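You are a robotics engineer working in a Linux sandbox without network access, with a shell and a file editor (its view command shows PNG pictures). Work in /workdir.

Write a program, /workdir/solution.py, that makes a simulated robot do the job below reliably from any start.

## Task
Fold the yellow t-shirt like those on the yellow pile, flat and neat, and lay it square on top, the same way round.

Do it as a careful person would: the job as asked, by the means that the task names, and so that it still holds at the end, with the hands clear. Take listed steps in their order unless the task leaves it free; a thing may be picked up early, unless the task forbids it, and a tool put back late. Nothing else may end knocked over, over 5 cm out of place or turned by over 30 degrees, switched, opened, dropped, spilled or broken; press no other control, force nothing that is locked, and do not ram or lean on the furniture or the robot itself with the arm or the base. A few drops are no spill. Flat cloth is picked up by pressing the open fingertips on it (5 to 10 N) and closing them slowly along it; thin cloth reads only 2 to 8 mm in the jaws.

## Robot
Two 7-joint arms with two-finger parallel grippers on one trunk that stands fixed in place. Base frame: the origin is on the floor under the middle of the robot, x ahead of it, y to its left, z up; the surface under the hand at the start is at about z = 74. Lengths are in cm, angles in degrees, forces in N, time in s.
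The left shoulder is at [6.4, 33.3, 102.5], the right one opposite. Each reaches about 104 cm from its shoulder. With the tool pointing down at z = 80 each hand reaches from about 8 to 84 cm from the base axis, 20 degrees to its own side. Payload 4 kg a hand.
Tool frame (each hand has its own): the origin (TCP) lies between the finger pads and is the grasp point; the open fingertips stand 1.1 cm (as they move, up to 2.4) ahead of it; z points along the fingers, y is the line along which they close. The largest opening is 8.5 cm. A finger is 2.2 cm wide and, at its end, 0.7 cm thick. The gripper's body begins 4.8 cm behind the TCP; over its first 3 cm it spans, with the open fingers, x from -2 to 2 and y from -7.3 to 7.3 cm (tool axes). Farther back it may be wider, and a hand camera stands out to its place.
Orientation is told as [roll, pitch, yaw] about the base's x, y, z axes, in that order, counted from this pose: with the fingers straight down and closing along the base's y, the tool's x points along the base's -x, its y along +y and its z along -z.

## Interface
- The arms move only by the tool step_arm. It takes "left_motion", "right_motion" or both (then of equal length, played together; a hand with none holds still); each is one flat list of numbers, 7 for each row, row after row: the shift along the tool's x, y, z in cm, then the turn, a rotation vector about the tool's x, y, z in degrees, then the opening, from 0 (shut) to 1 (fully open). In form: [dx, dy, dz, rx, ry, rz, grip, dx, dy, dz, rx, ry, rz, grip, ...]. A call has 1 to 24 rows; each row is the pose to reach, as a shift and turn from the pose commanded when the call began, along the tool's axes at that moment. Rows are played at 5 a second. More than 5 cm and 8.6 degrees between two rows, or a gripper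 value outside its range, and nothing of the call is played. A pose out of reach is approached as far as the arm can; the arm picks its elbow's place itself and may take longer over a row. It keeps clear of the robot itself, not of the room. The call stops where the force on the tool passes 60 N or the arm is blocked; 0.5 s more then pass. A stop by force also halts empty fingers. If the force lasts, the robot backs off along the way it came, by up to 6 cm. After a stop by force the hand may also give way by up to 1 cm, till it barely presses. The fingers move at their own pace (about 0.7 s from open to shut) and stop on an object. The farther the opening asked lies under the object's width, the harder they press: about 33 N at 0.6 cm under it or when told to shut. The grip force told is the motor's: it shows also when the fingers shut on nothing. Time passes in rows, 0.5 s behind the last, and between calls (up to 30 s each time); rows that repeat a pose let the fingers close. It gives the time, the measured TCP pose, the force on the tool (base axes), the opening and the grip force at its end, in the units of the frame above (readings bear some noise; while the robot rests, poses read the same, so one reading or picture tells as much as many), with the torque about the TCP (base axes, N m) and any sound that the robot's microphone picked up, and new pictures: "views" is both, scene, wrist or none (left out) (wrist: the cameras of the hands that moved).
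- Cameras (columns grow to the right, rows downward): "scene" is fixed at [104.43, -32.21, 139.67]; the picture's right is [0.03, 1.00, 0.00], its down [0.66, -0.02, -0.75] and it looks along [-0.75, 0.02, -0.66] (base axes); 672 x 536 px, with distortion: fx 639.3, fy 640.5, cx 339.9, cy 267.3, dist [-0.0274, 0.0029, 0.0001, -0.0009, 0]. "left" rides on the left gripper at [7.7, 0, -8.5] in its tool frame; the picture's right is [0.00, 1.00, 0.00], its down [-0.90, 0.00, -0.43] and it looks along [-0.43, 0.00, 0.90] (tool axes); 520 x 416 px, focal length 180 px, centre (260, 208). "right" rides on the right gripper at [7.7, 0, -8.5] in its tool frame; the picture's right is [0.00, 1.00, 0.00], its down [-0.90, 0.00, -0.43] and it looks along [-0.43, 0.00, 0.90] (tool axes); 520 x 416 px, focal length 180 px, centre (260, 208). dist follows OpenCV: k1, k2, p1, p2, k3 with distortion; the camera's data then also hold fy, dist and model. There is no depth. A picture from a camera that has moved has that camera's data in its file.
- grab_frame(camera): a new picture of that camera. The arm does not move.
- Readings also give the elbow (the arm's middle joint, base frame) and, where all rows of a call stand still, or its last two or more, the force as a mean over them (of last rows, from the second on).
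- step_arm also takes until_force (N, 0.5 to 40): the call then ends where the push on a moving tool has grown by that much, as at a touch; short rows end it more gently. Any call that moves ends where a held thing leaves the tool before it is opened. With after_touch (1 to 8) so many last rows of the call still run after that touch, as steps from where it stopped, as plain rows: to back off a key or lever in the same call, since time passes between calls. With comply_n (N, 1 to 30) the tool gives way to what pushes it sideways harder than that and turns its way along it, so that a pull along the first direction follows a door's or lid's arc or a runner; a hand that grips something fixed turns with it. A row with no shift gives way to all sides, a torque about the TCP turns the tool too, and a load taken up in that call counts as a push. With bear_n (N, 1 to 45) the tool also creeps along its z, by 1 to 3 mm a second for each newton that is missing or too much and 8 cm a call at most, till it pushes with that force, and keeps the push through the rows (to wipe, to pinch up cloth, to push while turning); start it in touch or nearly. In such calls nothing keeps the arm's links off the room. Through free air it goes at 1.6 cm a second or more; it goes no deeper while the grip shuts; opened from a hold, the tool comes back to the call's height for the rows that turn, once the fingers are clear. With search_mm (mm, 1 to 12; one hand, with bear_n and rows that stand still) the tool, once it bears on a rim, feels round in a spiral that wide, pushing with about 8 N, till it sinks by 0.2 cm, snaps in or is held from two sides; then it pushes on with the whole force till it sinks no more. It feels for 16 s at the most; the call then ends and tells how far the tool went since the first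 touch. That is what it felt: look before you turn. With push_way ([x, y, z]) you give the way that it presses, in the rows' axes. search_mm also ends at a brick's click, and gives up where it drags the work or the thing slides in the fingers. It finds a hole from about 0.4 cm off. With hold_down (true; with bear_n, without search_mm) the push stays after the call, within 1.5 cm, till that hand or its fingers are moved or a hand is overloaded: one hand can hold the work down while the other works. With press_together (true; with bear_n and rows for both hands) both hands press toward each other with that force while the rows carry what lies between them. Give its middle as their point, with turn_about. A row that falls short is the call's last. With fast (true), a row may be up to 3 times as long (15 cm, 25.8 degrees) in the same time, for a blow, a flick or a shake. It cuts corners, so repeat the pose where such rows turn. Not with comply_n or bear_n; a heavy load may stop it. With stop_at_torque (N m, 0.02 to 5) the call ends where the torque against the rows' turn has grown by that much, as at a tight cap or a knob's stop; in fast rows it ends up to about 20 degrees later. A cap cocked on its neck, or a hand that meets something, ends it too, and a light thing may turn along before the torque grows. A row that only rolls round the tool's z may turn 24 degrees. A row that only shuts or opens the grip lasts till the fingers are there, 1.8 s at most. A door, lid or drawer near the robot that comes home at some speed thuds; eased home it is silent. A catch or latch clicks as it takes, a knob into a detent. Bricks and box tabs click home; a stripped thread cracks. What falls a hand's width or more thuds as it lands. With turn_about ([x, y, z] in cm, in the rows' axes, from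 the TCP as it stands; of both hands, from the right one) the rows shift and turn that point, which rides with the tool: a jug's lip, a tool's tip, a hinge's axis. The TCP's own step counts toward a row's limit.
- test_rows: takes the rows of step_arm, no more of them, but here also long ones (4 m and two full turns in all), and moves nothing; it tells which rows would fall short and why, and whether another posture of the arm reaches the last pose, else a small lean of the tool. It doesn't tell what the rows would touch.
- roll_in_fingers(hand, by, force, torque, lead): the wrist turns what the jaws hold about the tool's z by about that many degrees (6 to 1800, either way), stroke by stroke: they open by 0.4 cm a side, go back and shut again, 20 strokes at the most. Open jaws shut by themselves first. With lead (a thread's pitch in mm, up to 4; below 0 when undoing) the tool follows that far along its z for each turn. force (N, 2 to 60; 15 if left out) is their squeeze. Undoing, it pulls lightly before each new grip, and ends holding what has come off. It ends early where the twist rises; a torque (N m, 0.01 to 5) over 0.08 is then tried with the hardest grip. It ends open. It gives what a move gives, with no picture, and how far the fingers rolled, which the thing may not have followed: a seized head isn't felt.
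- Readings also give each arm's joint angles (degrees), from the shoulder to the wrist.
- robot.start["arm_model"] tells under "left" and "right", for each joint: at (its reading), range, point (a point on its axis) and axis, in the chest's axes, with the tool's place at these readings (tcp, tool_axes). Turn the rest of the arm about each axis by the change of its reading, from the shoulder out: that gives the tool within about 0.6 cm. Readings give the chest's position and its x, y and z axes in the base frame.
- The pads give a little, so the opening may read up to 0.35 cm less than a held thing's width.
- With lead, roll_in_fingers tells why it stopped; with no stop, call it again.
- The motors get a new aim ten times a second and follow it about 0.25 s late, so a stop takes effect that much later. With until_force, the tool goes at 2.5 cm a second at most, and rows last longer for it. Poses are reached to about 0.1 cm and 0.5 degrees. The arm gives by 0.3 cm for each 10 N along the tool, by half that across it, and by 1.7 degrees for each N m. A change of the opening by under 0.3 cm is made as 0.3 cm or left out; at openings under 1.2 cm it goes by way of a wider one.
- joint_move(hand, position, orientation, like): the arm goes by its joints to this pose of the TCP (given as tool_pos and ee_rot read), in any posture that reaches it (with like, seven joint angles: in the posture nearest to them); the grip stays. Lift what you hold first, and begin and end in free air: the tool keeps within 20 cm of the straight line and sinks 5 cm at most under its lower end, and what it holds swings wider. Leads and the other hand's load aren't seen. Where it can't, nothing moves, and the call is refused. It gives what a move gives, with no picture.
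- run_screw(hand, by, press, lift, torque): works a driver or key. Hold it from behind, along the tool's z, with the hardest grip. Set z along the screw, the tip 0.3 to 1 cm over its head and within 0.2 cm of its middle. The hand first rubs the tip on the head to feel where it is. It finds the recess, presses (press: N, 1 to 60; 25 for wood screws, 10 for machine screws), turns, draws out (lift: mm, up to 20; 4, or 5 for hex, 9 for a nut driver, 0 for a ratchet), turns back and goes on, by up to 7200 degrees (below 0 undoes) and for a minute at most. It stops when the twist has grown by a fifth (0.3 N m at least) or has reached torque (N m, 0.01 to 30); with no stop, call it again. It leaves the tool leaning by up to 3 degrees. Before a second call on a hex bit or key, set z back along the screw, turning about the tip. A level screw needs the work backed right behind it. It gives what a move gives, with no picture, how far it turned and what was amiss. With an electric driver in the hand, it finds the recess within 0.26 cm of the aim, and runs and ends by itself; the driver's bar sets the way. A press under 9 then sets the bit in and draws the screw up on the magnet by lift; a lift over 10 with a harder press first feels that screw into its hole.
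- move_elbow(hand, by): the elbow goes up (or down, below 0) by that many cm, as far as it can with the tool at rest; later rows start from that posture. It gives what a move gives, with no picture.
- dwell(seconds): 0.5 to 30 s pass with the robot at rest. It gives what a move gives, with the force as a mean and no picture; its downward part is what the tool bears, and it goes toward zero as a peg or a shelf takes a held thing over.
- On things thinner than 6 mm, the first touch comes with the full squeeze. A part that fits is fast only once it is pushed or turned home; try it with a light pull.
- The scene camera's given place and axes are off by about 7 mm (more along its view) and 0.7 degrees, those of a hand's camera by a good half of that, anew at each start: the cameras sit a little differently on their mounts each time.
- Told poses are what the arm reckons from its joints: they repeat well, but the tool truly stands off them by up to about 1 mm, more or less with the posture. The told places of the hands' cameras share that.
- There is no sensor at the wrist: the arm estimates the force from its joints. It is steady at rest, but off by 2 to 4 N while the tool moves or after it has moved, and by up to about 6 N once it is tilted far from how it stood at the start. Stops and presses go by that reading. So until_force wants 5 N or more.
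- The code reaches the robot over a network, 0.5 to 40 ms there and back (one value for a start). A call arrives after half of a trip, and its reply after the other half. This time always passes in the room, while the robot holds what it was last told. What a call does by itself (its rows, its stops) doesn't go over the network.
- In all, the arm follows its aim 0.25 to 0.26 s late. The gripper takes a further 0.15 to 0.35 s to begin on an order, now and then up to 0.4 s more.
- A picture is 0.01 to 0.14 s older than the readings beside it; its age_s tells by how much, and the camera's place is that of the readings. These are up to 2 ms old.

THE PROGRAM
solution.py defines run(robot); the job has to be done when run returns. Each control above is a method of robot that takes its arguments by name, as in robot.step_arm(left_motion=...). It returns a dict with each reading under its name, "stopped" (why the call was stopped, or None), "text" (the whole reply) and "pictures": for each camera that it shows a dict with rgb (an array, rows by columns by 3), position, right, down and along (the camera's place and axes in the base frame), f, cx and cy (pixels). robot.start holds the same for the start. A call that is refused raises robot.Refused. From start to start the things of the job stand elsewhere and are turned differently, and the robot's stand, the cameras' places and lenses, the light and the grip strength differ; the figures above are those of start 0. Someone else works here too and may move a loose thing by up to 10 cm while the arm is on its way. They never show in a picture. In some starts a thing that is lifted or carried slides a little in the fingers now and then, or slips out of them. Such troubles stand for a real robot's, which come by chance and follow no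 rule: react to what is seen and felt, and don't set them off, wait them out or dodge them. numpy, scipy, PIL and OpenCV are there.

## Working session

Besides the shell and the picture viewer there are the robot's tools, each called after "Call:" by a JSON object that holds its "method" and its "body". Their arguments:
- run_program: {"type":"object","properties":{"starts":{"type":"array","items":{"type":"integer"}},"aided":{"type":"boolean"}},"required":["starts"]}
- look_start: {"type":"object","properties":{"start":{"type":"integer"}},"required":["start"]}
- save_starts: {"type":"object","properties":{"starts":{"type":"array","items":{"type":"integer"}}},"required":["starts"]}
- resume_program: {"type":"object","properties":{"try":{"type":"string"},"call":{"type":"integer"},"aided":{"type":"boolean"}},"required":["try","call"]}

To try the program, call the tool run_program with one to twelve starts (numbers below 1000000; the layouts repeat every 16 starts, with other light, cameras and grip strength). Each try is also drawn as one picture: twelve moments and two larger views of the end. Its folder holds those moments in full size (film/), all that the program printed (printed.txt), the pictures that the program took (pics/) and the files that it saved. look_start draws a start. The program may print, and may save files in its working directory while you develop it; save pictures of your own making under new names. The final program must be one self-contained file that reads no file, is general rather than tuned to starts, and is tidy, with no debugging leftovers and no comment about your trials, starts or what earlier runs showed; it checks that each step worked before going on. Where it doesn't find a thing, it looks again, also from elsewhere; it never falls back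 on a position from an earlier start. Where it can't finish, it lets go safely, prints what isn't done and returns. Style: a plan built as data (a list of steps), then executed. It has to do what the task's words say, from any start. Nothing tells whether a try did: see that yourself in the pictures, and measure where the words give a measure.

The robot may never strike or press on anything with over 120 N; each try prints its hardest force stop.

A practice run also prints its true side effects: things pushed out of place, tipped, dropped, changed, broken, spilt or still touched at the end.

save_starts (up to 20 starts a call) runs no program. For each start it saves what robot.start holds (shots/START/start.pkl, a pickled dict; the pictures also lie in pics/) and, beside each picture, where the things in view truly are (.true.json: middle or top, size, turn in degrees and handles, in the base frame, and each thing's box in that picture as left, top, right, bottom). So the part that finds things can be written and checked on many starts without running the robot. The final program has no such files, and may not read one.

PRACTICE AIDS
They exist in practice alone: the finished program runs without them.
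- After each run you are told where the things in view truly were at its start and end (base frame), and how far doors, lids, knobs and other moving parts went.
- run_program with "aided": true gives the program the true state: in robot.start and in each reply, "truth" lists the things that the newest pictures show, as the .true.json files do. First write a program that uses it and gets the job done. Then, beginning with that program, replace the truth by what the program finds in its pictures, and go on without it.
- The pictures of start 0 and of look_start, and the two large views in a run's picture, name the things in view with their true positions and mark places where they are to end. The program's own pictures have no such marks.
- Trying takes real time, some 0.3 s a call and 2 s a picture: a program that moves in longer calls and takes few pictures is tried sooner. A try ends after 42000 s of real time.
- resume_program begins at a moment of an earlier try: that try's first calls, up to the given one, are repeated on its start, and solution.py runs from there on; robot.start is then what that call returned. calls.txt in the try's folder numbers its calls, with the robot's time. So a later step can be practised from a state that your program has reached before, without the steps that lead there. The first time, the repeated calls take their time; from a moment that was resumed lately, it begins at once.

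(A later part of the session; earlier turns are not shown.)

```bash
cd /workdir; sed -n 1,520p dev/d_job.py
```

```text
# ---------------------------------------------------------------- the table and what stands on it

CORNERS = np.array([(-1, -1), (1, -1), (1, 1), (-1, 1)])
HELD = 0.08                                     # the least opening that means cloth in the jaws
ROUNDING = np.array([0.45, 0.6])                # rounded edges make a pile look this much smaller on each side
PARKED = 2.0                                    # how near to its goal the pile is pushed


class Bench(Arms):
    """Looks at the table, and keeps track of its free room and of the pile."""

    def __init__(self, robot):
        super().__init__(robot)
        self.shots = [robot.start["pictures"][hand] for hand in HANDS]
        self.into = self.edge = self.inside = self.room = None
        self.pile = self.home = self.half = self.top = None
        self.overlap = np.zeros(2)              # how far a shirt laid on the pile shifts the middle of its outline
        self.misses = 0

    def aside(self):
        """A shift of the viewpoint that changes with every fruitless look."""
        return way(137 * self.misses) * min(6 * self.misses, 14)

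    def rest_pose(self, hand):
        heading = angle(self.into) + (20 if hand == "left" else -15)
        return above(SHOULDER[hand][:2] + 52 * way(heading), 32), tool(heading, 12), FULL_OPEN

    def look(self, place, height, hand="right"):
        """A hand's picture from over a place; the other hand, if it is empty, keeps out of it."""
        goals, idle = {hand: view_pose(hand, place, height)}, other(hand)
        if self.opening[idle] > 0 and apart(self.tip(idle), self.rest_pose(idle)[0]) > 3:
            goals[idle] = self.rest_pose(idle)
        self.travel(goals)
        return self.picture(hand)

    def map_table(self):
        green = table_seen(self.shots)
        cloth = np.any([sample_mask(shot, above(ROOM.xy, 0), is_cloth(shot)) for shot in self.shots], 0)
        self.inside = np.minimum(ROOM.depth(hull(largest(green))), ROOM.xy @ self.into - self.edge)
        self.room = ROOM.depth(~opened((self.inside > 1.5) & ~green & ~grown(cloth, 4), 3))
        cv2.imwrite('map.png', np.dstack([np.clip(self.room * 20, 0, 255), np.clip(self.inside * 20, 0, 255), cloth * 255]).astype(np.uint8))  #dev

    def survey(self):
        seen = table_seen(self.shots[:2])
        if seen.sum() * ROOM.cell ** 2 < 300:
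            self.go({hand: view_pose(hand, SHOULDER[hand][:2] + (50, 0) + self.aside(), 55) for hand in HANDS})
            self.shots[:2] = [self.picture(hand) for hand in HANDS]
            raise Setback("the table is not in view")
        self.into, near = front_edge(largest(seen))
        self.edge = near + 1.2                  # the table's green front face makes its edge look nearer
        goals = {}
        for hand, x, y, height in (("left", -18, 25, 46), ("right", -20, 29, 54)):
            foot = SHOULDER[hand][:2] + self.into * (self.edge - SHOULDER[hand][:2] @ self.into)
            goals[hand] = view_pose(hand, Frame(foot, self.into).at(x, y) + self.aside(), height)
        self.go({hand: self.unwinding(hand, goals[hand]) for hand in HANDS}, goals, fast=True)
        self.shots += [self.picture(hand) for hand in HANDS]
        self.straighten(HANDS)
        self.map_table()

    def back_off(self, shift):
        with suppress(Setback):                 # losing touch may end this move early
            self.go({"right": (self.tip("right") + shift,), "rows": 2})

    def pile_gap(self, xy, pile=None):
        """Distance from the pile, whose shirts do not lie quite flush."""
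        x, y = (pile or self.pile).own(xy)
        return np.maximum(np.abs(x) - self.half[0] - 0.5, np.abs(y - 0.6) - self.half[1] - 0.6)

    def free(self, xy):
        return np.minimum(ROOM.read(self.room, xy), self.pile_gap(xy))

    def shirt_view(self, shot, place, radius=42, height=0.4):
        """The cloth on the table, without the pile."""
        eye = np.array(shot["position"])

        def allowed(level):
            sights = [eye + (level - eye) * (TABLE_Z + z - eye[2]) / (level[..., 2:] - eye[2])
                      for z in np.linspace(0, self.top, 4)]
            return (ROOM.read(self.inside, level[..., :2]) > -2) & (self.pile_gap(np.array(sights)[..., :2]) > 0.5).all(0)

        return View(shot, place, height, radius, allowed)

    def pile_view(self, shot, place, height):
        return View(shot, place, height, 22, lambda level: apart(level[..., :2], place) < 21)

    def find_pile(self):
        """Knows the pile by its print and outline, and feels how high it is."""
        fits, level = [], 5
        for shot in self.shots[-2:]:
            brown = sample_mask(shot, above(ROOM.xy, level), is_print(shot)) & (self.inside > 0)
            count, patches = cv2.connectedComponents(opened(brown, 2).astype(np.uint8))
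            for patch in range(1, count):
                with suppress(Setback):
                    fits.append(self.pile_view(shot, ROOM.xy[patches == patch].mean(0), level).fit_folded())
        frame, size, misfit = min(fits, key=lambda fit: fit[2], default=(None, None, np.inf))
        log('   pile candidates', [(r1(f[0].origin), r1(f[1]), round(f[2], 2)) for f in fits])  #dev
        if misfit > 2.5:
            self.misses += 1
            raise Setback("no pile is in view")
        middle = frame.at(0, size[1] / 2)
        self.travel({"right": (above(middle, 17), tool(bearing("right", middle)), 3), "left": self.rest_pose("left")})
        self.go({"right": (above(middle, 11),)})
        touched = self.go({"right": (above(middle, 1),), "step": 0.5}, until_force=6)
        self.top = self.tip("right")[2] - TABLE_Z
        self.go({"right": (self.tip("right") + 5 * UP,)})
        if not touched or self.top > 10:
            raise Setback("the pile's top was not felt")
        self.half = None
        self.measure_pile(Frame(middle, frame.up))
        self.home = self.pile

    def measure_pile(self, expected):
        """Finds the pile's middle and axes near the expected ones; the first time, also its size."""
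        for attempt in range(3):
            place = expected.origin + 5 * attempt * way(120 * attempt)
            shot = self.look(place, self.top + 34 + 5 * attempt)
            with suppress(Setback):
                view = self.pile_view(shot, place, self.top - 1)
                if self.half is None:
                    frame, size, misfit = view.fit_folded()
                else:
                    size = 2 * (self.half - ROUNDING)
                    frame, _, misfit = view.fit(lambda: folded_shape(*size), Frame(expected.at(0, -self.half[1]), expected.up), most=4)
                    misfit = np.median(np.abs(misfit))
                view.draw(f'v{self.calls:03d}_pile', frame, folded_shape(*size))  #dev
                if misfit < 1.5:
                    self.half = size / 2 + ROUNDING
                    self.pile = Frame(frame.at(*((0, size[1] / 2 + 0.45) - self.overlap)), frame.up)
                    log(f'[{self.calls}] t={self.state["clock"]} pile', r1(self.pile.origin), round(angle(frame.up), 1), 'expected', r1(expected.origin), 'size', r1(size), 'misfit', round(misfit, 2), 'top', round(self.top, 2), 'truth', [(t['centre'], wrap(t['yaw'] + 90)) for k, t in self.truths.items() if k != 'shirt'])  #dev
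                    return shot
        raise Setback("the pile is not where it was expected")

    def pushing_side(self, centre, stroke):
        """The normal of the face that a stroke pushes on, and the point beside it where the fingers go down."""
        axis = int(abs(stroke @ self.pile.up) > abs(stroke @ self.pile.right))
        ahead = (self.pile.right, self.pile.up)[axis]
        ahead = ahead * np.sign(stroke @ ahead)
        return ahead, centre - ahead * (self.half[axis] + 3.3)

    def first_stroke(self, goal, room):
        """A push along one of the pile's axes, aslant only as far as friction allows, in the roomier order."""
        x, y = self.pile.own(goal)

        def cost(centre, end):
            if apart(centre, end) < PARKED:
                return 0
            start = self.pushing_side(centre, end - centre)[1]
            corners = Frame(end, self.pile.up).at(*(CORNERS * self.half).T)
            return (5 + over(11 - ROOM.read(room, start)) ** 2 / 8 + over(27 - apart(start, SHOULDER["right"][:2])) ** 2 / 8
                    + (over(2 - ROOM.read(room, corners)) ** 2 + over(-4 - ROOM.read(self.inside, corners)) ** 2).sum())

        stops = [self.pile.at(np.clip(x, -abs(y) / 5, abs(y) / 5), y), self.pile.at(x, np.clip(y, -abs(x) / 5, abs(x) / 5))]
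        least = min(3, max(apart(stop, self.pile.origin) for stop in stops))
        stops = [stop for stop in stops if apart(stop, self.pile.origin) >= least]
        return min(stops, key=lambda stop: cost(self.pile.origin, stop) + cost(stop, goal)) - self.pile.origin

    @staticmethod
    def pushing_pose(place, ahead, backward):
        """Both fingertips stand at the lowest shirt; close to the shoulder the hand rolls aside, and one pushes."""
        choices = tool(angle(ahead), 10, np.array(sorted(range(-40, 41, 5), key=abs)))
        axes = choices[np.argmin(over(strain("right", above(place, 1.3), choices[..., 2]) + 0.3))]
        if backward or abs(axes[2, 1]) < 0.2:
            return above(place, 1.3), tool(angle(-ahead)) if backward else axes, 4.5
        return above(place + 1.6 * np.sign(axes[2, 1]) * axes[:2, 1], 0.5 + sag(axes)), axes, 2.5

    def push_pile(self, stroke):
        """Slides the pile with the fingertips on its lowest shirt."""
        ahead, start = self.pushing_side(self.pile.origin, stroke)
        backward = abs(wrap(angle(ahead) - bearing("right", start))) > 125
        for extra in (0, 2.5):
            tip, axes, opening = self.pushing_pose(start - extra * ahead, ahead, backward)
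            log('   push', r1(self.pile.own(self.pile.origin + stroke)), 'from', r1(start), 'roll', round(np.degrees(np.arcsin(axes[2, 1]))), 'lean', round(np.degrees(np.arcsin(axes[2, 0]))))  #dev
            self.travel({"right": (above(tip[:2], self.top + 13), axes, opening)})
            self.go({"right": (above(tip[:2], self.top + 3), axes)})
            self.go({"right": (tip, axes), "step": 0.5}, until_force=8)
            raised = self.tip("right")[2] - tip[2]
            if raised < 0.7:
                break
        else:
            raise Setback("there is no room for the fingers beside the pile")
        poses = [self.pushing_pose(start + 2.5 * ahead + share * stroke, ahead, backward) for share in (0, 0.3, 0.6, 1)]
        blocked = self.go(*[{"right": (tip + raised * UP, *rest), "step": 0.5} for tip, *rest in poses], until_force=20)
        self.show(f'pushed, blocked {blocked}'); self.picture('scene')  #dev
        reached = self.tip("right")
        self.back_off(np.r_[-2 * ahead, 1])
        self.measure_pile(Frame(self.pile.origin + stroke + (reached - poses[-1][0])[:2], self.pile.up))
        if blocked:
            raise Setback("the pile does not slide")

    def move_pile(self, goal, shirt=None, near=PARKED):
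        """Slides the pile to a place, keeping clear of the shirt in a view."""
        room = self.room if shirt is None else np.minimum(self.room, 4 - shirt.grid.read(shirt.depth, ROOM.xy))
        for _ in range(6):
            if apart(self.pile.origin, goal) < near:
                return
            self.push_pile(self.first_stroke(goal, room))
        raise Setback("the pile does not go where it is pushed")

    def return_pile(self):
        self.move_pile(self.home.origin, near=3)
        if abs(wrap(angle(self.pile.up) - angle(self.home.up))) > 25:
            print("The pile stands turned against how it stood.")


# ---------------------------------------------------------------- handling cloth

@dataclass
class Grip:
    """A place to pinch, and the direction from the cloth's edge inward."""
    place: np.ndarray
    inward: np.ndarray
    headings: tuple = ()                        # where the hand may face; if given, only the outer finger gathers
    opening: float = 3.2
    least: float = 0.17                         # the opening that means a good hold


def facing(direction):
    """The headings of a hand whose jaws close across this direction."""
    return angle(direction), angle(-direction)


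def ramp(drop, drag):
    """The way (distance from its end, height) along which cloth that hangs down by `drop` is laid and dragged."""
    return [(drop + drag, drop + 3), (drop - 3, drop - 4)]


class Hands(Bench):
    """Pinches, lays and lets go of cloth."""

    def __init__(self, robot):
        super().__init__(robot)
        self.taken = {}                         # each hand's pose just after its last pinch

    def holding(self):
        return [hand for hand in HANDS if self.opening[hand] == 0 and HELD <= self.width(hand) < 1.5]

    def check_hold(self, hands):
        if not set(hands) <= set(self.holding()):
            raise Setback("the cloth has slipped from the fingers")

    def press_and_shut(self, low, shifts, clear, press):
        self.go({hand: (low[hand] + clear * UP,) for hand in low})
        before = {hand: self.push(hand) for hand in low}
        self.go({"step": 0.5, **{hand: (low[hand] - 0.9 * UP,) for hand in low}}, until_force=6)

        def deeper(hand, least):
            return self.tip(hand) - UP * np.clip((press - self.push(hand) + before[hand]) / 18, least, 0.5)

        touch = {h: (round(float(self.tip(h)[2] - low[h][2]), 2), self.push(h)) for h in low}  #dev
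        self.go({hand: (deeper(hand, 0.15) - 0.2 * abs(self.axes(hand)[2, 0]) * UP,) for hand in low})
        mid = {h: self.push(h) for h in low}  #dev
        deep = {hand: deeper(hand, 0) for hand in low}
        self.go({hand: (deep[hand],) for hand in low},
                {"rows": 3, **{hand: (deep[hand] + shifts[hand], None, 1.5) for hand in low}},
                {hand: (None, None, 0) for hand in low}, {hand: (deep[hand] + shifts[hand] + 2.5 * UP,) for hand in low})
        for h in low: log(f'   pinch {h} at {r1(low[h])} head {wrap(heading_of(self.axes(h))):.0f} lean {np.degrees(np.arcsin(self.axes(h)[2,0])):.0f} shift {np.linalg.norm(shifts[h]):.1f} touch {touch[h]} F {before[h]} {mid[h]} width {self.width(h)} t={self.state["clock"]}')  #dev

    def pinch(self, grips, rest=0.35, clear=1.0):
        """Pinches cloth that lies `rest` high and lifts it a little."""
        axes = self.stances({hand: above(grip.place, rest) for hand, grip in grips.items()},
                            {hand: grip.headings or [bearing(hand, grip.place)] for hand, grip in grips.items()}, PINCHING)
        shifts = {hand: axes[hand][:, 1] * (axes[hand][:2, 1] @ grip.inward) * bool(grip.headings) * grip.opening / 2
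                  for hand, grip in grips.items()}
        for attempt in range(3):
            low = {hand: above(grip.place + 0.5 * attempt * grip.inward, rest) + heel(axes[hand]) for hand, grip in grips.items()}
            if attempt == 0:
< truncated lines 269-299 >
...ngle(line) - angle(right - left))
        low = self.stances({hand: above(ends[hand], support + rest) for hand in HANDS},
                           {hand: [heading_of(self.axes(hand)) + turn] for hand in HANDS}, manner)
        descent, high = [], low
        for back, height in [(0, rest), (3, rest + 2)] + path[::-1]:
            tips = {hand: above(ends[hand] + trail * back, support + height + sag(low[hand]) * (height < 8)) for hand in HANDS}
            if height > 8:
                high = self.stances(tips, {hand: [heading_of(low[hand])] for hand in HANDS}, ALOFT, high)
            descent.insert(0, {"step": pace if back else pace / 2, **{hand: (tips[hand], high[hand]) for hand in HANDS}})
        start, goal, ascent = (left + right) / 2, (tips["left"] + tips["right"]) / 2, []
        for rise, share, step in ((0.45, 0.2, 4.5), (0.95, 0.55, 4.5), (1, 1, pace + 1)):
            centre = start + (goal - start) * (share, share, rise)
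            span = np.linalg.norm(line) if share == 1 else min(self.span(), np.linalg.norm(line) - 0.8)
            half = np.r_[way(angle(line) - turn * (1 - share)) * span / 2, 0]
            ascent.append({"step": step, **{hand: (centre + sign * half, between(self.axes(hand), high[hand], share))
                                            for hand, sign in zip(HANDS, (-1, 1))}})
        for legs in filter(None, (ascent + [{"rows": round(11 / pace)}], descent[1:-3], descent[-3:])):
            self.go(*legs)
            self.check_hold(HANDS)
            if support: self.picture('scene'); self.picture('left'); self.picture('right'); self.show('on pile')  #dev
            else: log('   F', self.state['left_force'], self.state['right_force'], 'w', self.width('left'), self.width('right'), 'span', round(self.span(), 1))  #dev
        self.show(f'laid, turn {turn:.0f}')  #dev

    def let_go(self, strokes, opening=3.2):
        """Opens, the finger on the cloth's side staying where it is, smooths the pinched edge by a stroke, and rises."""
        jaws = {hand: self.axes(hand)[:, 1] * (1, 1, 0) for hand in strokes}
        wide = {hand: self.tip(hand) + jaws[hand] * (jaws[hand][:2] @ unit(strokes[hand])) * opening / 2 for hand in strokes}
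        ends = {hand: wide[hand] + np.r_[strokes[hand], 0.1] for hand in strokes}
        self.go({hand: (None, None, 1.4) for hand in strokes}, {"rows": 2, **{hand: (wide[hand], None, opening) for hand in strokes}},
                {"step": 1.5, **{hand: (ends[hand],) for hand in strokes}},
                {hand: (ends[hand] + 4 * UP - 3 * self.axes(hand)[:, 2],) for hand in strokes})


# ---------------------------------------------------------------- the job

HALF = 23.3                                     # from the hem to where the sides are held for the cross fold
RIGHT, LEFT = 7.8, -6.9                         # the lines along which the halved shirt is held for its side folds
PATS = [(6.3, -5.5), (6.3, 4.5), (-6.3, 4.5), (-6.3, -5.5)]

# Parts of the shirt: how far from the hem they are held, how far apart at most, and what hangs lowest from them.
LEVEL = {"hem": 3.5, "shoulder": 39.0, "sleeve": 35.0}
WIDEST = {"hem": 30.5, "shoulder": 30.5, "sleeve": 42.0}
TAIL = {"hem": "sleeve", "waist": "sleeve", "sleeve": "hem", "shoulder": "hem", "neck": "hem", None: "hem"}

# Where the hands work on the shirt, in its axes: the left hand, the right hand, their height.
FLAT_STATIONS = [((-8.5, 36), (-2, -3), 0), ((-12, 34), (-13, 6), 0), ((-14, 3), (14, 3), 0), ((-14, 52), (14, 52), 44),
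                 ((-13, 39), (13, 39), 0), ((-13, -9), (13, -9), 42), ((-14.5, HALF), (14.5, HALF), 0)]
DIAGONAL_STATIONS = [((22, 0), (-22, 0), 0), ((22, 34), (-22, 34), 30), ((22, 0), (12, 27), 0)]
HALVED_STATIONS = [((-14.5, HALF), (14.5, HALF), 0), ((-14.5, 48), (14.5, 48), 25),
                   ((RIGHT, HALF), (RIGHT, 41), 0), ((RIGHT, HALF), (RIGHT, 41), 20)]
PILE_STATIONS = [((RIGHT, -10), (RIGHT, 8), 8), ((LEFT, -10), (LEFT, 8), 6)]

# Points of the shirt's right half, and the free room that the cloth or a hand needs there.
FLAT_ROOM = [(0, 0, 3), (BODY, 0, 3), (BODY, 15, 3), (22.5, 33, 1.5), (12, 42, 3), (0, LENGTH, 3), (4, 15, 3), (7, 29, 3),
             (14, 2, 7.5), (13, 39, 7.5), (10, 50, 0), (10, -6, 0)]
DIAGONAL_ROOM = [(23, 0, 8), (0, 0, 3), (0, 14, 3), (20, 14, 2), (10, 27, 6), (0, 28, 5)]
HALVED_ROOM = [(0, HALF - 3, 3), (BODY, HALF - 3, 2), (14.5, HALF, 7.5), (22.5, 33, 1), (8, 33, 3), (BODY, LENGTH, 3), (7, LENGTH, 7.5), (12, 49, 0)]


def cramping(frames, needs, room, most=np.inf):
    """A cost for shirts in these frames lacking the free room that they need."""
    return sum(over(min(need, most) - room(frames.at(sign * x, y))) ** 2 / 4 for x, y, need in needs for sign in (-1, 1))


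def reaching(frames, stations):
    """A cost for the arms reaching the stations in these frames."""
    return sum(effort(hand, frames.at(*at), height) for *ats, height in stations for hand, at in zip(HANDS, ats))


def twisting(frames, stations):
    """A cost for the left hand not finding reach or room at the stations if it faces about along the frames' axis."""
    cost, up = 0, angle(frames.up)
    for left, right, height in stations:
        left, right = above(frames.at(*left), height), above(frames.at(*right), height)
        axes = tool(up + wrap(bearing("left", left) - up).clip(-15, 15), np.arange(20, 51, 10)[:, None])
        gap = room_between(body("left", left, axes), body("right", right, tool(up)))
        cost = cost + (over(strain("left", left, axes[..., 2])) + over(7 - gap)).min(0) / 2
    return cost


def pushing(pile, ends):
    """A cost for pushing a pile to these places, which takes two strokes unless they lie along its axes."""
    x, y = np.abs(pile.own(ends))
    far = np.hypot(x, y)
    return (far > PARKED) * (1 + far / 20 + 0.7 * (np.minimum(x, y) > far / 5))


class Job(Hands):
    """The steps of the plan."""

    def __init__(self, robot):
        super().__init__(robot)
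        self.place = self.spot = self.parking = self.waiting = None
        self.shirt = self.view = self.edges = self.collar = self.diagonal = None
        self.parts = {}                         # what part of the shirt each hand took last
        self.lead = None, "neck"                # where to pick the shirt up (None: by its sharpest tip), and what part that is
        self.holds = []                         # the parts by which it can be laid flatter, best first
        self.lays = 0                           # how often it has been laid so
        self.hem_next = False
        self.stacked = False                    # whether it may lie on the pile

    def rank(self, frames, stations, needs, cost, count):
        """The best frames to work in and their costs, by reach, by the room on the table and between the arms."""
        cost = (cost + reaching(frames, stations) / 3 + cramping(frames, needs, lambda xy: ROOM.read(self.room, xy))
                + 2 * cramping(frames, needs, lambda xy: ROOM.read(self.inside, xy), 3))
        best = np.argsort(cost)[:count]
        frames = Frame(frames.origin[best], frames.up[best])
        return frames, cost[best] + sum(crowding(frames.at(*left), frames.at(*right), height) for left, right, height in stations) / 3

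    def best_frame(self, frames, stations, needs, cost):
        frames, cost = self.rank(frames, stations, needs, cost + cramping(frames, needs, self.pile_gap), 200)
        log(f'   best frame cost {cost.min():.1f}')  #dev
        return Frame(frames.origin[np.argmin(cost)], frames.up[np.argmin(cost)])

    def frames(self, y, turns):
        """Frames with the point (0, y) anywhere on the table's near part, their collars turned so far from straight in."""
        points = ROOM.xy[::4, ::4][(self.inside[::4, ::4] > 2) & (self.room[::4, ::4] > 3)]
        points = points[apart(points, SHOULDER["left"][:2]) < 110]
        ups = np.tile(way(angle(self.into) + turns), (len(points), 1))
        return Frame(np.repeat(points, len(turns), 0) - y * ups, ups)

    def pile_places(self):
        """Places to which the pile can be pushed, its own first, and their costs."""
        centres = ROOM.xy[::4, ::4][self.inside[::4, ::4] > 8]
        piles = Frame(np.r_[[self.pile.origin], centres[apart(centres, self.pile.origin) < 45]], self.pile.up)
        corners = np.array([piles.at(*corner) for corner in CORNERS * self.half])
        cost = (over(26 - apart(piles.at(0, -self.half[1] - 3.3), SHOULDER["right"][:2])) ** 2 / 12
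                + over(14 - ROOM.read(self.inside, piles.origin)) ** 2 / 6 + (over(3 - ROOM.read(self.room, corners)) ** 2).sum(0))
        return piles, np.r_[0, cost[1:]] + pushing(self.pile, piles.origin)

    def choose_places(self):
        """Chooses where the pile takes the shirt, where the shirt is spread, and where the pile waits meanwhile."""
        self.view = self.shirt_view(self.shots[-1], self.pile.origin + 25 * left_of(self.into), 60, 1.5)
        self.place = self.view.centre
        piles, cost = self.pile_places()
        beside = Frame(piles.origin + 35 * left_of(self.into) - 28 * self.into, self.into)
        self.parking = piles.origin[np.argmin(cost + reaching(piles, PILE_STATIONS) + twisting(piles, PILE_STATIONS)
                                              + cramping(beside, HALVED_ROOM, lambda xy: ROOM.read(self.room, xy)) / 4)]
        spots, spot_cost = self.rank(self.frames(LENGTH / 2, np.arange(0, 151, 5)), FLAT_STATIONS, FLAT_ROOM, 0, 600)
        cost = (spot_cost[:, None] + cost + pushing(Frame(self.parking, self.pile.up), piles.origin)
                + cramping(spots, FLAT_ROOM, lambda xy: self.pile_gap(xy[:, None], piles))
                + over(2 - self.pile_gap(self.view.rim[::6, None], piles).min(0)) ** 2 / 2 * (cost > 0))
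        spot, waiting = np.unravel_index(np.argmin(cost), cost.shape)
        self.spot, self.waiting = Frame(spots.origin[spot], spots.up[spot]), piles.origin[waiting]
        log(f'   PLACES spot {self.uv(self.spot.at(0, 22))} up {wrap(angle(self.spot.up) - angle(self.into)):.0f} cost {spot_cost[spot]:.1f} {cost.min():.1f}; pile {self.uv(self.pile.origin)} up {wrap(angle(self.pile.up) - angle(self.into)):.0f} waits {self.uv(self.waiting)} parks {self.uv(self.parking)} own {r1(self.pile.own(self.parking))}')  #dev

    def uv(self, p): return r1([(p - SHOULDER["left"][:2]) @ -left_of(self.into), p @ self.into - self.edge])  #dev
  #dev
    def clear_place(self):
        self.move_pile(self.waiting, self.view)

    def look_at_shirt(self, height=52, level=0.4):
        self.view = self.shirt_view(self.look(self.place, height), self.place, height=level)
        return self.view

    def find_shirt(self):
        for attempt in range(5):
            place = self.place if attempt == 0 else self.spot.at(0, LENGTH / 2) + 20 * (attempt - 1) / 3 * way(120 * attempt)
            with suppress(Setback):
                view = self.shirt_view(self.look(place, 40 if attempt == 0 else 55), place, 60)
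                self.place = view.centre
                return view if apart(view.centre, place) < 8 else self.look_at_shirt(46)
        self.stacked = self.edges is not None
        raise Setback("the shirt is not on the table")

    def take(self, part, grips, **heights):
        self.parts.update(dict.fromkeys(grips, part))
        self.pinch(grips, **heights)

    def pick_up(self):
        """The right hand takes the shirt off the pile, or off the table."""
        stacked, self.stacked = self.stacked, False
        if stacked:
            self.travel({"left": self.rest_pose("left")})
            self.take(None, {"right": Grip(self.pile.at(4.5, 4), -self.pile.right, opening=3.0)}, rest=self.top + 1.5, clear=3.5)
            self.go({"right": (self.tip("right") + 25 * UP,)})
            return
        view, (place, part) = self.find_shirt(), self.lead
        scores = view.sharpness() if place is None else -apart(view.rim, place) / 20
        point, inward = view.grip(scores - over(effort("right", view.rim) - 2) / 10 - over(5 - self.free(view.rim)) / 30
                                  - over(1.5 - ROOM.read(self.inside, view.rim)))
        view.draw(f'v{self.calls:03d}_tip', self.spot, marks=[point]); self.tell(self.spot); log('   lead', part, place is not None)  #dev
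        self.take(part, {"right": Grip(point + 1.8 * inward, inward, opening=3.5)}, clear=2.5)

    def draw_out(self, tries=4):
        """Hangs the shirt from one hand and draws it out on the table; the other hand takes its far end.
        Unless the hands then hold the ends of a diagonal, the same is done again from that end."""
        if not tries:
            raise Setback("the shirt does not hang out to its length")
        holder = self.holding()[0]
        taker, part = other(holder), self.parts[holder]
        first, last = (self.spot.at(-10, 47), self.spot.at(-2, -3))[::1 if holder == "right" else -1]
        top, tail = above(first, 52), first + 0.22 * (last - first)
        self.place, self.lead, self.lays = self.spot.at(0, LENGTH / 2), (None, None), 0
        self.stacked, self.overlap = False, np.zeros(2)
        self.go({holder: (above(self.tip(holder)[:2], np.clip(self.tip(holder)[2] - TABLE_Z + 14, 0, 52)),)},
                {holder: (top, tool(bearing(holder, top)))}, {"rows": 2}, {holder: (above(last, 11), tool(bearing(holder, last)))})
        self.check_hold([holder])
        self.show(f'drawn out by {holder} {part}')  #dev
        self.travel({taker: view_pose(taker, tail, 30)})
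        view = self.shirt_view(self.picture(taker), tail, 36)
        point, inward = view.grip(apart(view.rim, last) - over(effort(taker, view.rim) - 3) - 5 * over(0.5 - ROOM.read(self.inside, view.rim)))
        view.draw(f'v{self.calls:03d}_tail', self.spot, marks=[point]); self.tell(self.spot)  #dev
        if effort(taker, point) > 50:
            raise Setback("the shirt's far end is out of reach")
        bundled = apart(point, last) < max(29, apart(view.rim, last).max() - 5)
        again = bundled or part not in ("neck", "sleeve", "hem")
        log('   tail', round(apart(point, last), 1), again)  #dev
        if again:
            self.clear([holder])
        self.take(None if bundled else TAIL[part], {taker: Grip(point + 1.8 * inward, inward, opening=3.5)})
        if again:
            self.draw_out(tries - 1)

    def lay_diagonal(self):
        """Lays the shirt down by its diagonal, and the right hand lets go."""
        self.tauten(min(self.span() + 8, 45))
        x, y, turn = (a.ravel() for a in np.meshgrid(np.arange(-14, 23, 3), np.arange(14, 48, 3), np.arange(-70, 31, 10)))
        self.diagonal = frame = self.best_frame(Frame(self.spot.at(x, y), way(angle(-self.spot.up) + turn)), DIAGONAL_STATIONS,
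                                                DIAGONAL_ROOM, np.hypot(x - 10, y - 26) / 15 + np.abs(turn + 20) / 30)
        ends = {"left": frame.at(self.span() / 2, 0), "right": frame.at(-self.span() / 2, 0)}
        self.lay(ends, frame.up, ramp(27, 7), 1.3, LOOSE)
```

```bash
cd /workdir; sed -n 266,302p dev/d_job.py; echo ......; sed -n 520,840p dev/d_job.py
```

```text
        for attempt in range(3):
            low = {hand: above(grip.place + 0.5 * attempt * grip.inward, rest) + heel(axes[hand]) for hand, grip in grips.items()}
            if attempt == 0:
                self.travel({hand: (low[hand] + (clear + 1 + sag(axes[hand])) * UP - 6 * axes[hand][:, 2], axes[hand], grip.opening)
                             for hand, grip in grips.items()})
            else:
                self.go({hand: (low[hand] + clear * UP,) for hand in low},
                        {hand: (None, None, grip.opening) for hand, grip in grips.items()})
            self.press_and_shut(low, shifts, clear, 8 + attempt)
            self.taken.update({hand: (self.tip(hand), axes[hand]) for hand in grips})
            grips = {hand: grip for hand, grip in grips.items() if self.width(hand) < (grip.least if attempt < 2 else HELD)}
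            if not grips:
                return
        raise Setback("the fingers found no hold")

    def tauten(self, most):
        """Draws the hands apart, to this span at most, until the cloth pulls, and eases off again."""
        def at(span):
            return {hand: (above(middle + sign * span / 2 * line, 11),) for hand, sign in zip(HANDS, (-1, 1))}

        left, right = (self.tip(hand)[:2] for hand in HANDS)
        middle, line = (left + right) / 2, unit(right - left)
        self.go(at(self.span()))
        taut = self.go({"step": 0.3, **at(max(most, self.span() + 1))}, until_force=5)
        log(f'   tauten {apart(left, right):.1f} -> {self.span():.1f} of {most:.1f} taut {taut} F {self.state["left_force"]} {self.state["right_force"]} w {self.width("left")} {self.width("right")}')  #dev
        self.go(at(max(self.span() - 1 - 0.8 * taut, apart(left, right))))
        self.check_hold(HANDS)

    def lay(self, ends, trail, path, rest, manner, support=0.0, pace=3.5):
        """Hangs what both hands hold at the start of a path (see ramp) and lays it down along that,
        so that it trails from the hands, which come to `ends`, in the direction `trail`."""
        left, right = (self.tip(hand) for hand in HANDS)
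        line = ends["right"] - ends["left"]
        turn = wrap(angle(line) - angle(right - left))
        low = self.stances({hand: above(ends[hand], support + rest) for hand in HANDS},
                           {hand: [heading_of(self.axes(hand)) + turn] for hand in HANDS}, manner)
        descent, high = [], low
......
        self.lay(ends, frame.up, ramp(27, 7), 1.3, LOOSE)
        self.let_go({"right": -frame.up})
        self.place, self.lead = frame.at(4, 15), (ends["right"], self.parts["right"])

    def open_out(self):
        """Takes the rim that lies farthest from the diagonal, and lays the shirt by that and by what the left hand holds.
        Where the diagonal ends at the neck, these are the corners of the hem."""
        frame, held, by_neck = self.diagonal, self.tip("left")[:2], self.parts["right"] == "neck"
        view = self.look_at_shirt(44)
        x, y = frame.own(view.rim)
        point, inward = view.grip(0.94 * y + 0.34 * x - 9 * over(apart(view.rim, held) - 34) - over(effort("right", view.rim) - 3))
        view.draw(f'v{self.calls:03d}_corner', self.spot, marks=[point]); self.tell(self.spot); log('   corner', by_neck, r1(frame.own(point)), round(apart(point, held), 1), 'effort', round(effort('right', point), 1), 'area', round(view.area(view.mask)))  #dev
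        self.hem_next = not by_neck
        if not by_neck and view.area(view.mask) > 950:
            return self.clear(["left"])
        if apart(point, held) < 16.5 or frame.own(point)[1] < 12 or ROOM.read(self.inside, point) < 0:
            raise Setback("no second corner shows")
        self.take("hem" if by_neck else None, {"right": Grip(point + 2 * inward, inward, opening=3.5)})
        self.lay_flat("hem")

    def lay_flat(self, part):
        """Lays the shirt, held by its hem or by its top, on the working place."""
        self.tauten(max(WIDEST[part], self.span() + 3.5))
        y, half = LEVEL[part], self.span() / 2
        trail = self.spot.up if part == "hem" else -self.spot.up
        self.place = self.spot.at(0, LENGTH / 2)
        self.lay({"left": self.spot.at(-half, y), "right": self.spot.at(half, y)}, trail, ramp(max(y + 1.7, LENGTH - y), 8), 0.9, LOOSE)
        self.let_go({hand: -1.5 * trail for hand in HANDS})

    def end_grips(self, part):
        """Grips on the corners of the hem, the shoulders or the sleeves, and a cost for laying the shirt by them."""
        view, grips = self.view, {}
        x, y = self.shirt.own(view.rim)
        for hand, side in zip(HANDS, (-x, x)):
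            scores = {"hem": np.minimum(side, BODY + 2) - y, "shoulder": side + 0.75 * y - 3 * over(side - 14.5),
                      "sleeve": side - 0.3 * np.abs(y - 33) - over(26 - y)}[part]
            point, inward = view.grip(scores - 9 * over(1 - ROOM.read(self.inside, view.rim)))
            grips[hand] = Grip(point + 2.3 * inward, inward, facing(self.shirt.right), 3.0)
        left, right = (grips[hand].place for hand in HANDS)
        return grips, (effort("left", left) / 3 + effort("right", right) / 3 + 3 * max(crowding(left, right, height) for height in (0, 11))
                       + over(20 - apart(left, right)) + over(abs(wrap(angle(right - left) - angle(self.spot.right))) - 110))

    def lies_flat(self, misfit, slack):
        """Whether the shirt lies spread and face up."""
        view, upper = self.view, flat_shape()[1] > 15
        log(f'[{self.calls}] t={self.state["clock"]} FLAT top {np.abs(misfit[upper]).mean():.2f} max {np.abs(misfit[upper]).max():.1f} low {np.abs(misfit[~upper]).mean():.2f} wrinkles {view.wrinkles(self.shirt, 2 * BODY, 20, 39):.2f} area {view.area(view.mask):.0f} print {view.area(view.print):.0f} at {r1(self.shirt.own(view.emblem))} collar {view.collar(self.shirt)} middle {r1(self.spot.own(self.shirt.at(0, 22)))} turn {wrap(angle(self.shirt.up) - angle(self.spot.up)):.0f} slack {slack:.2f}'); view.draw(f'v{self.calls:03d}_flat', self.shirt, flat_shape()); self.tell(self.shirt)  #dev
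        return view.area(view.print) > 76 and abs(wrap(angle(self.shirt.up) - angle(self.spot.up))) < 45 and slack > max(
            np.abs(misfit[upper]).mean() / 0.45, np.abs(misfit[upper]).max() / 1.3, np.abs(misfit[~upper]).mean() / 0.9,
            apart(self.shirt.at(0, PRINT), view.emblem) / 1.3, view.wrinkles(self.shirt, 2 * BODY, 20, 39) / 0.2)

    def see_open(self):
        """Looks whether the shirt lies flat, and if not, by what it can be laid flatter or else picked up."""
        view, self.holds = self.look_at_shirt(), []
        self.shirt, misfit = view.fit_spread(self.spot.up)
        self.place, area = view.centre, view.area(view.mask)
        self.lead = (self.shirt.at(6.5 if view.face_up else -6.5, 43), "neck") if area > 880 else (None, None)
        if self.lies_flat(misfit, 1 + 0.15 * self.lays):
            return
        if area < 880 or area > 1100 and not view.face_up:
            raise Setback("the shirt does not lie open and face up")
        left, right = (grip.place for grip in self.end_grips("shoulder")[0].values())
        top = "shoulder" if apart(left, right) > (20 if self.lays == 0 else 22) else "sleeve"
        parts = ("hem", top) if self.hem_next else (top, "hem")
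        self.holds = [part for part in parts[:1 if self.lays else 2] if self.end_grips(part)[1] < 9]
        log('   holds', [(p, round(self.end_grips(p)[1], 1), r1([self.shirt.own(g.place) for g in self.end_grips(p)[0].values()])) for p in parts])  #dev
        if not self.holds or self.lays >= 6:
            raise Setback("the shirt does not come to lie flat")

    def spread(self):
        """Lays the shirt by its top and its hem in turn until it lies flat.
        Only a wide hold at the top brings the side seams to its edges."""
        while self.holds:
            if self.state["clock"] > V['stop']: raise Setback('cut')  #dev
            part, self.lays = self.holds[0], self.lays + 1
            self.take(part, self.end_grips(part)[0])
            self.lay_flat(part)
            self.hem_next = part != "hem" and self.span() > 25
            self.see_open()

    def halved_place(self):
        """Where the halved shirt is to lie: clear of the pile, and turned so that the left hand twists little to and from there."""
        def twist(frame, *held):
            return angle(frame.up) - bearing("left", frame.at(*held))

        frames, parked = self.frames(33, np.arange(-30, 101, 5)), Frame(self.parking, self.pile.up)
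        cost = (cramping(frames, HALVED_ROOM, lambda xy: self.pile_gap(xy, parked) - 2)
                + (wrap(twist(frames, -BODY, HALF) - twist(self.shirt, -BODY, HALF)) / 75) ** 2
                + (wrap(twist(frames, RIGHT, HALF) - twist(parked, RIGHT, -10)) / 45) ** 2
                + apart(frames.at(0, 33), self.place) / 40 + lean_needed("right", frames.at(RIGHT, 42), 0).clip(0) / 8)
        return self.best_frame(frames, HALVED_STATIONS, HALVED_ROOM, cost)

    def fold_half(self):
        """Hangs the shirt by the middles of its sides and lays it down, the hem's half underneath."""
        flat, self.shirt, self.hem_next = self.shirt, self.halved_place(), False
        middle = flat.at(0, flat.own(self.view.emblem)[1] - PRINT + HALF)
        headings = facing(way(angle(flat.right) - 0.35 * wrap(angle(self.shirt.up) - angle(flat.up))))
        log('   HALVED at', self.uv(self.shirt.at(0, 33)), 'up', round(wrap(angle(self.shirt.up) - angle(self.into))))  #dev
        self.take("waist", {hand: Grip(middle + out * (min(self.view.extent(middle, out), BODY + 1) - 1.7), -out, headings)
                            for hand, out in zip(HANDS, (-flat.right, flat.right))})
        half, trail = self.span() / 2 + 1, self.shirt.up
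        self.lay({"left": self.shirt.at(-half, HALF), "right": self.shirt.at(half, HALF)}, trail, ramp(HALF, 4), 1.1, LAYING)
        self.let_go({hand: -1.5 * trail for hand in HANDS})
        self.place = self.shirt.at(0, 33)

    def see_halved(self):
        """Finds the halved shirt's axes from its fold and its print. If it does not lie well, it is opened again by its sleeves."""
        view = self.look_at_shirt(40, 0.6)
        if view.area(view.print) < 50:
            raise Setback("the halved shirt does not show its print")
        fold, _, misfit = view.fit(lambda: both_sides(((1, 0), (13, 0), 6)), Frame(view.emblem - 4.5 * self.shirt.up, self.shirt.up))
        x, y = fold.own(view.grid.xy[view.print])
        self.shirt = shirt = Frame(fold.at(x.mean(), y.max() - EARS), fold.up)
        self.place, self.collar, near = shirt.at(0, 33), view.collar(shirt), EARS - y.max()
        far = [view.extent(shirt.at(at, 0), shirt.up) for at in (-13, LEFT, RIGHT, 13)]
        sides = [view.extent(shirt.at(0, near + 2), out) for out in (-shirt.right, shirt.right)]
        self.edges = near, max(LENGTH - 0.3, far[1], far[2])
        log(f'[{self.calls}] t={self.state["clock"]} HALVED near {near:.1f} far {r1(far)} sides {r1(sides)} crooked {np.abs(misfit).mean():.2f} wrinkles {view.wrinkles(shirt, 20, near + 1, 39):.2f} print {view.area(view.print):.0f} collar {self.collar}'); view.draw(f'v{self.calls:03d}_halved', shirt, flat_shape()); self.tell(shirt)  #dev
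        if (abs(near - 21.7) > 2.2 or min(far) < 38.5 or max(far) > LENGTH + 2.5 or min(sides) < BODY - 3
                or np.abs(misfit).mean() > 0.8 or view.wrinkles(shirt, 20, near + 1, 39) > 0.3):
            grips, cost = self.end_grips("sleeve")
            if cost < 9:
                self.take("sleeve", grips)
                self.lay_flat("sleeve")
            raise Setback("the halves did not lie neatly on each other")

    def fetch_pile(self):
        """Measures the pile anew, for someone may have moved it, and slides it into the reach of both hands."""
        before = self.pile
        self.measure_pile(before)
        if apart(self.pile.origin, before.origin) > 3:
            self.home = Frame(self.home.origin + self.pile.origin - before.origin, self.home.up)
        self.move_pile(self.parking, self.view, 3.5)

    def line_ends(self, left_x, right_x):
        """Both ends of a side fold's line: at the cross fold, and at the shoulder, where the hem lies underneath."""
        near = self.edges[0]
        return self.shirt.at(left_x, near + V['near']), self.shirt.at(right_x, min(2 * near - 1.8, 41.3))

    def take_halved(self):
        """Pinches the line of the right side fold through all layers."""
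        self.see_halved()
        shirt, (left, right) = self.shirt, self.line_ends(RIGHT, RIGHT + self.collar)
        planned = self.stances({hand: above(self.pile.at(*at), self.top + 2) for hand, at in zip(HANDS, PILE_STATIONS[0])},
                               {"left": facing(self.pile.up)[:1], "right": facing(self.pile.up)}, STACKING)
        headings = {hand: [heading_of(planned[hand]) + angle(right - left) - angle(self.pile.up)] for hand in HANDS}
        self.take("waist", {"left": Grip(left, shirt.up, headings["left"], 3.6, 0.27),
                            "right": Grip(right, -shirt.up, headings["right"], 4.0, 0.27)}, rest=0.6)
        self.parts["right"] = None

    def fold_right(self):
        """Lays the shirt on the pile from the left, so that its right side comes to lie under it."""
        levels = np.array([self.shirt.own(self.tip(hand)[:2])[1] for hand in HANDS]) - np.mean(self.edges)
        log('   held at', r1([self.shirt.own(self.tip(h)[:2]) for h in HANDS]), 'middle', round(np.mean(self.edges), 1))  #dev
        self.stacked = True
        self.lay({hand: self.pile.at(RIGHT - 0.8, y) for hand, y in zip(HANDS, levels)}, -self.pile.right,
                 [(27, 24), (19, 18)], 2.0, STACKING, self.top, 2.5)
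        self.let_go({hand: V['stroke'] * self.pile.right for hand in HANDS})

    def find_on_pile(self, view):
        """Finds the shirt's axes on the pile, and gives how far its print and collar lie from their places."""
        if not view.face_up:
            raise Setback("the shirt's print does not show on the pile")
        x, y = self.pile.own(view.grid.xy[view.print])
        self.shirt = Frame(self.pile.at(x.mean(), y.max() - EARS), self.pile.up)
        self.collar = view.collar(self.shirt)
        rx, ry = self.pile.own(view.rim); log(f'[{self.calls}] t={self.state["clock"]} ON PILE x {r1([rx.min(), rx.max()])} y {r1([ry.min(), ry.max()])} half {r1(self.half)} print off {x.mean():.1f} {y.max() - EARS + np.mean(self.edges):.1f} collar {x.mean() + self.collar:.1f} area {view.area(view.print):.0f} wrinkles {view.wrinkles(self.pile, 16, -10, 6):.2f} overlap {r1(self.overlap)}'); view.draw(f'v{self.calls:03d}_stacked', Frame(self.pile.at(0, -20), self.pile.up), (CORNERS * self.half + (0, 20)).T); self.picture('scene'); self.tell(self.pile); self.picture('left')  #dev
        return max(abs(x.mean()), abs(x.mean() + self.collar), abs(y.max() - EARS + np.mean(self.edges)))

    def check_right(self):
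        view = self.pile_view(self.look(self.pile.origin, self.top + 34), self.pile.origin, self.top + 1.2)
        if hasattr(self.robot, 'world'): self.shirt = Frame(self.pile.at(0, -33), self.pile.up); return  #dev
        x = self.pile.own(view.rim)[0]
        if self.find_on_pile(view) > 3.5 or x.max() > self.half[0] + 3 or x.min() > -self.half[0] - 1.5:
            raise Setback("the shirt's face does not lie on the pile with its left side hanging over")

    def fold_left(self):
        """Pinches the line of the left side fold, raises it until that side hangs free, and lays it back."""
        pile, x = self.pile, LEFT + (V['open'] - 3) / 2 - self.pile.own(self.shirt.origin)[0]
        self.take(None, {hand: Grip(place, pile.right, facing(pile.up), V['open'], 0.27) for hand, place in zip(HANDS, self.line_ends(x, x))},
                  rest=self.top + 0.6, clear=2)
        log('   held at', r1([pile.own(self.tip(h)[:2]) for h in HANDS]))  #dev
        self.lay({hand: pile.at(LEFT + 0.8 + (V['open'] - 3) / 2, pile.own(self.tip(hand)[:2])[1]) for hand in HANDS}, pile.right,
                 V['path'], 2.0, STACKING, self.top, 2.5)
        self.let_go({hand: -V['stroke'] * pile.right for hand in HANDS})

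    def pat(self):
        """Pats the side folds flat, and feels that the shirt is there."""
        with suppress(Setback): self.check_stack()  #dev
        points, felt = [self.pile.at(*at) for at in PATS], []
        axes = self.stances({"right": above(points[1], self.top + 2)}, {"right": facing(self.pile.right)}, PINCHING)["right"]
        self.travel({"right": (above(points[0], self.top + 14), axes, 6.5), "left": self.rest_pose("left")})
        for point in points:
            self.go({"right": (above(self.tip("right")[:2], self.top + 7),)}, {"right": (above(point, self.top + 7),)},
                    {"right": (above(point, self.top + 4.5),)})
            self.go({"right": (above(point, self.top - 1),), "step": 0.5}, until_force=6)
            felt.append(self.tip("right")[2] + 0.55 - TABLE_Z - self.top)   # open fingers are a little shorter
            self.back_off(5 * UP)
        self.go({"right": (self.tip("right") + 4 * UP,)})
        log('   felt', r1(felt))  #dev
        self.stacked = max(felt) > 0.5
        if min(felt) < 0.3:
            raise Setback("the shirt does not cover the pile")

    def check_stack(self):
        pile, self.overlap = self.pile, np.zeros(2)
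        view = self.pile_view(self.measure_pile(pile), pile.origin, self.top + 2.5)
        self.overlap, self.pile = np.array(pile.own(self.pile.origin)), pile
        if hasattr(self.robot, 'world'): return  #dev
        overhang = (np.abs(pile.own(view.rim)).max(1) - self.half).max()
        if self.find_on_pile(view) > 3 or overhang > 2.3 or view.wrinkles(pile, 16, -10, 6) > 0.45:
            raise Setback("the shirt does not lie neatly on the pile")

    def carrier(self, height):
        """A hand that holds the shirt above this height, by a known part if possible."""
        hands = [hand for hand in HANDS[::-1] if hand in self.holding() and self.tip(hand)[2] > TABLE_Z + height]
        return max(hands, key=lambda hand: self.parts[hand] is not None, default=None)

    def clear(self, hands):
        """Opens these hands and takes them out of the way."""
        shut = {hand: np.zeros(2) for hand in hands if self.opening[hand] == 0}
        if shut:
            self.let_go(shut)
        if self.into is not None:
            self.travel({hand: self.rest_pose(hand) for hand in hands})

    def recover(self, carrier):
        """After a setback: clears the hands, but for one that is to carry on with the shirt."""
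        back = {hand: self.taken[hand] for hand in self.holding()
                if hand in self.taken and 3 < apart(self.tip(hand), self.taken[hand][0]) < 22}
        if back and not carrier:
            with suppress(Setback):
                self.go(back)
        for _ in range(3):
            with suppress(Setback):
                self.straighten(HANDS, 45)
                return self.clear([hand for hand in HANDS if hand != carrier])

    def put_down(self, hand):
        """Lays down the shirt that hangs from a hand."""
        top, end = above(self.spot.at(-4, 42), 50), above(self.spot.at(-8, 10), 6)
        with suppress(Setback):
            self.go({hand: (above(self.tip(hand)[:2], 45),)}, {hand: (top, tool(bearing(hand, top)))}, {hand: (end, tool(bearing(hand, end)))})
        self.recover(None)


@dataclass
class Step:
    aim: str
    action: Callable
    fallback: str                               # the step to go back to when this one does not work out
    carry: float = 16                           # a hand that then holds the shirt higher than this draws it out anew


PLAN = [
    Step("map the table", Job.survey, "map the table"),
    Step("find the pile", Job.find_pile, "map the table"),
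    Step("choose the working place", Job.choose_places, "map the table"),
    Step("clear the working place", Job.clear_place, "clear the working place"),
    Step("pick up the shirt", Job.pick_up, "pick up the shirt"),
    Step("draw the shirt out", Job.draw_out, "pick up the shirt", carry=1),
    Step("lay the shirt by its diagonal", Job.lay_diagonal, "pick up the shirt", carry=0),
    Step("open the shirt out", Job.open_out, "pick up the shirt"),
    Step("see how the shirt lies", Job.see_open, "pick up the shirt"),
    Step("spread the shirt", Job.spread, "see how the shirt lies"),
    Step("fold the shirt in half", Job.fold_half, "see how the shirt lies"),
    Step("check the halved shirt", Job.see_halved, "see how the shirt lies"),
    Step("bring the pile in reach of both hands", Job.fetch_pile, "bring the pile in reach of both hands"),
    Step("take the halved shirt", Job.take_halved, "check the halved shirt"),
    Step("lay the shirt on the pile with its right side under", Job.fold_right, "check the first side fold", carry=12),
    Step("check the first side fold", Job.check_right, "clear the working place"),
    Step("fold the left side under", Job.fold_left, "check the first side fold", carry=np.inf),
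    Step("pat the shirt flat", Job.pat, "clear the working place"),
    Step("check the shirt on the pile", Job.check_stack, "clear the working place"),
    Step("put the pile back", Job.return_pile, "put the pile back"),
]
MOST_SETBACKS, MOST_SECONDS = 12, 700


def run(robot):
    variants(robot)  #dev
    job, aims = Job(robot), [step.aim for step in PLAN]
    at, failed = 0, []
    while at < len(PLAN):
        step = PLAN[at]
        log(f'== {step.aim} t={job.state["clock"]} call {job.calls}')  #dev
        if job.state['clock'] > V['stop'] + 25 * (at > 10) + 90 * (13 < at < 19) and at != 8: log('END (cut)'); return  #dev
        if at in (10, 13, 15): import pickle, zlib; open(f'state{job.calls}.z', 'wb').write(zlib.compress(pickle.dumps({k: ((v.origin, v.up, 'F') if isinstance(v, Frame) else v.astype(np.float16) if k in ('room', 'inside') else v) for k, v in vars(job).items() if k not in ('robot', 'shots', 'view', 'state')})))  #dev
        try:
            step.action(job)
            if at > 3: job.picture('scene')  #dev
            at += 1
        except (Setback, ValueError, IndexError, KeyError, TypeError) as trouble:
            if not isinstance(trouble, Setback): import traceback; log(traceback.format_exc())  #dev
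            print(f"Could not {step.aim}: {trouble}.")
            log('   SETBACK', trouble); job.show('setback'); job.picture('scene')  #dev
            if job.state['clock'] > V['stop']: log('END (cut)'); return  #dev
            failed.append(step.aim)
            spent = len(failed) > MOST_SETBACKS or job.state["clock"] > MOST_SECONDS
            carrier = job.carrier(step.carry)
            job.recover(carrier)
            if carrier and (spent or failed[-3:] == [step.aim] * 3):
                job.put_down(carrier)
                at = aims.index("pick up the shirt")
            else:
                at = aims.index("draw the shirt out" if carrier else step.fallback)
            if spent:
                at = min(at, aims.index(step.aim)) if carrier else aims.index(step.aim)
                break
    undone = aims[at:]
    if undone and job.home is not None:
        with suppress(Setback):
            job.return_pile()
            undone.pop()
    print("Not done: " + "; ".join(undone) + "." if undone else "The shirt lies folded on the pile.")
    log('END', job.state['clock'], undone)  #dev
```

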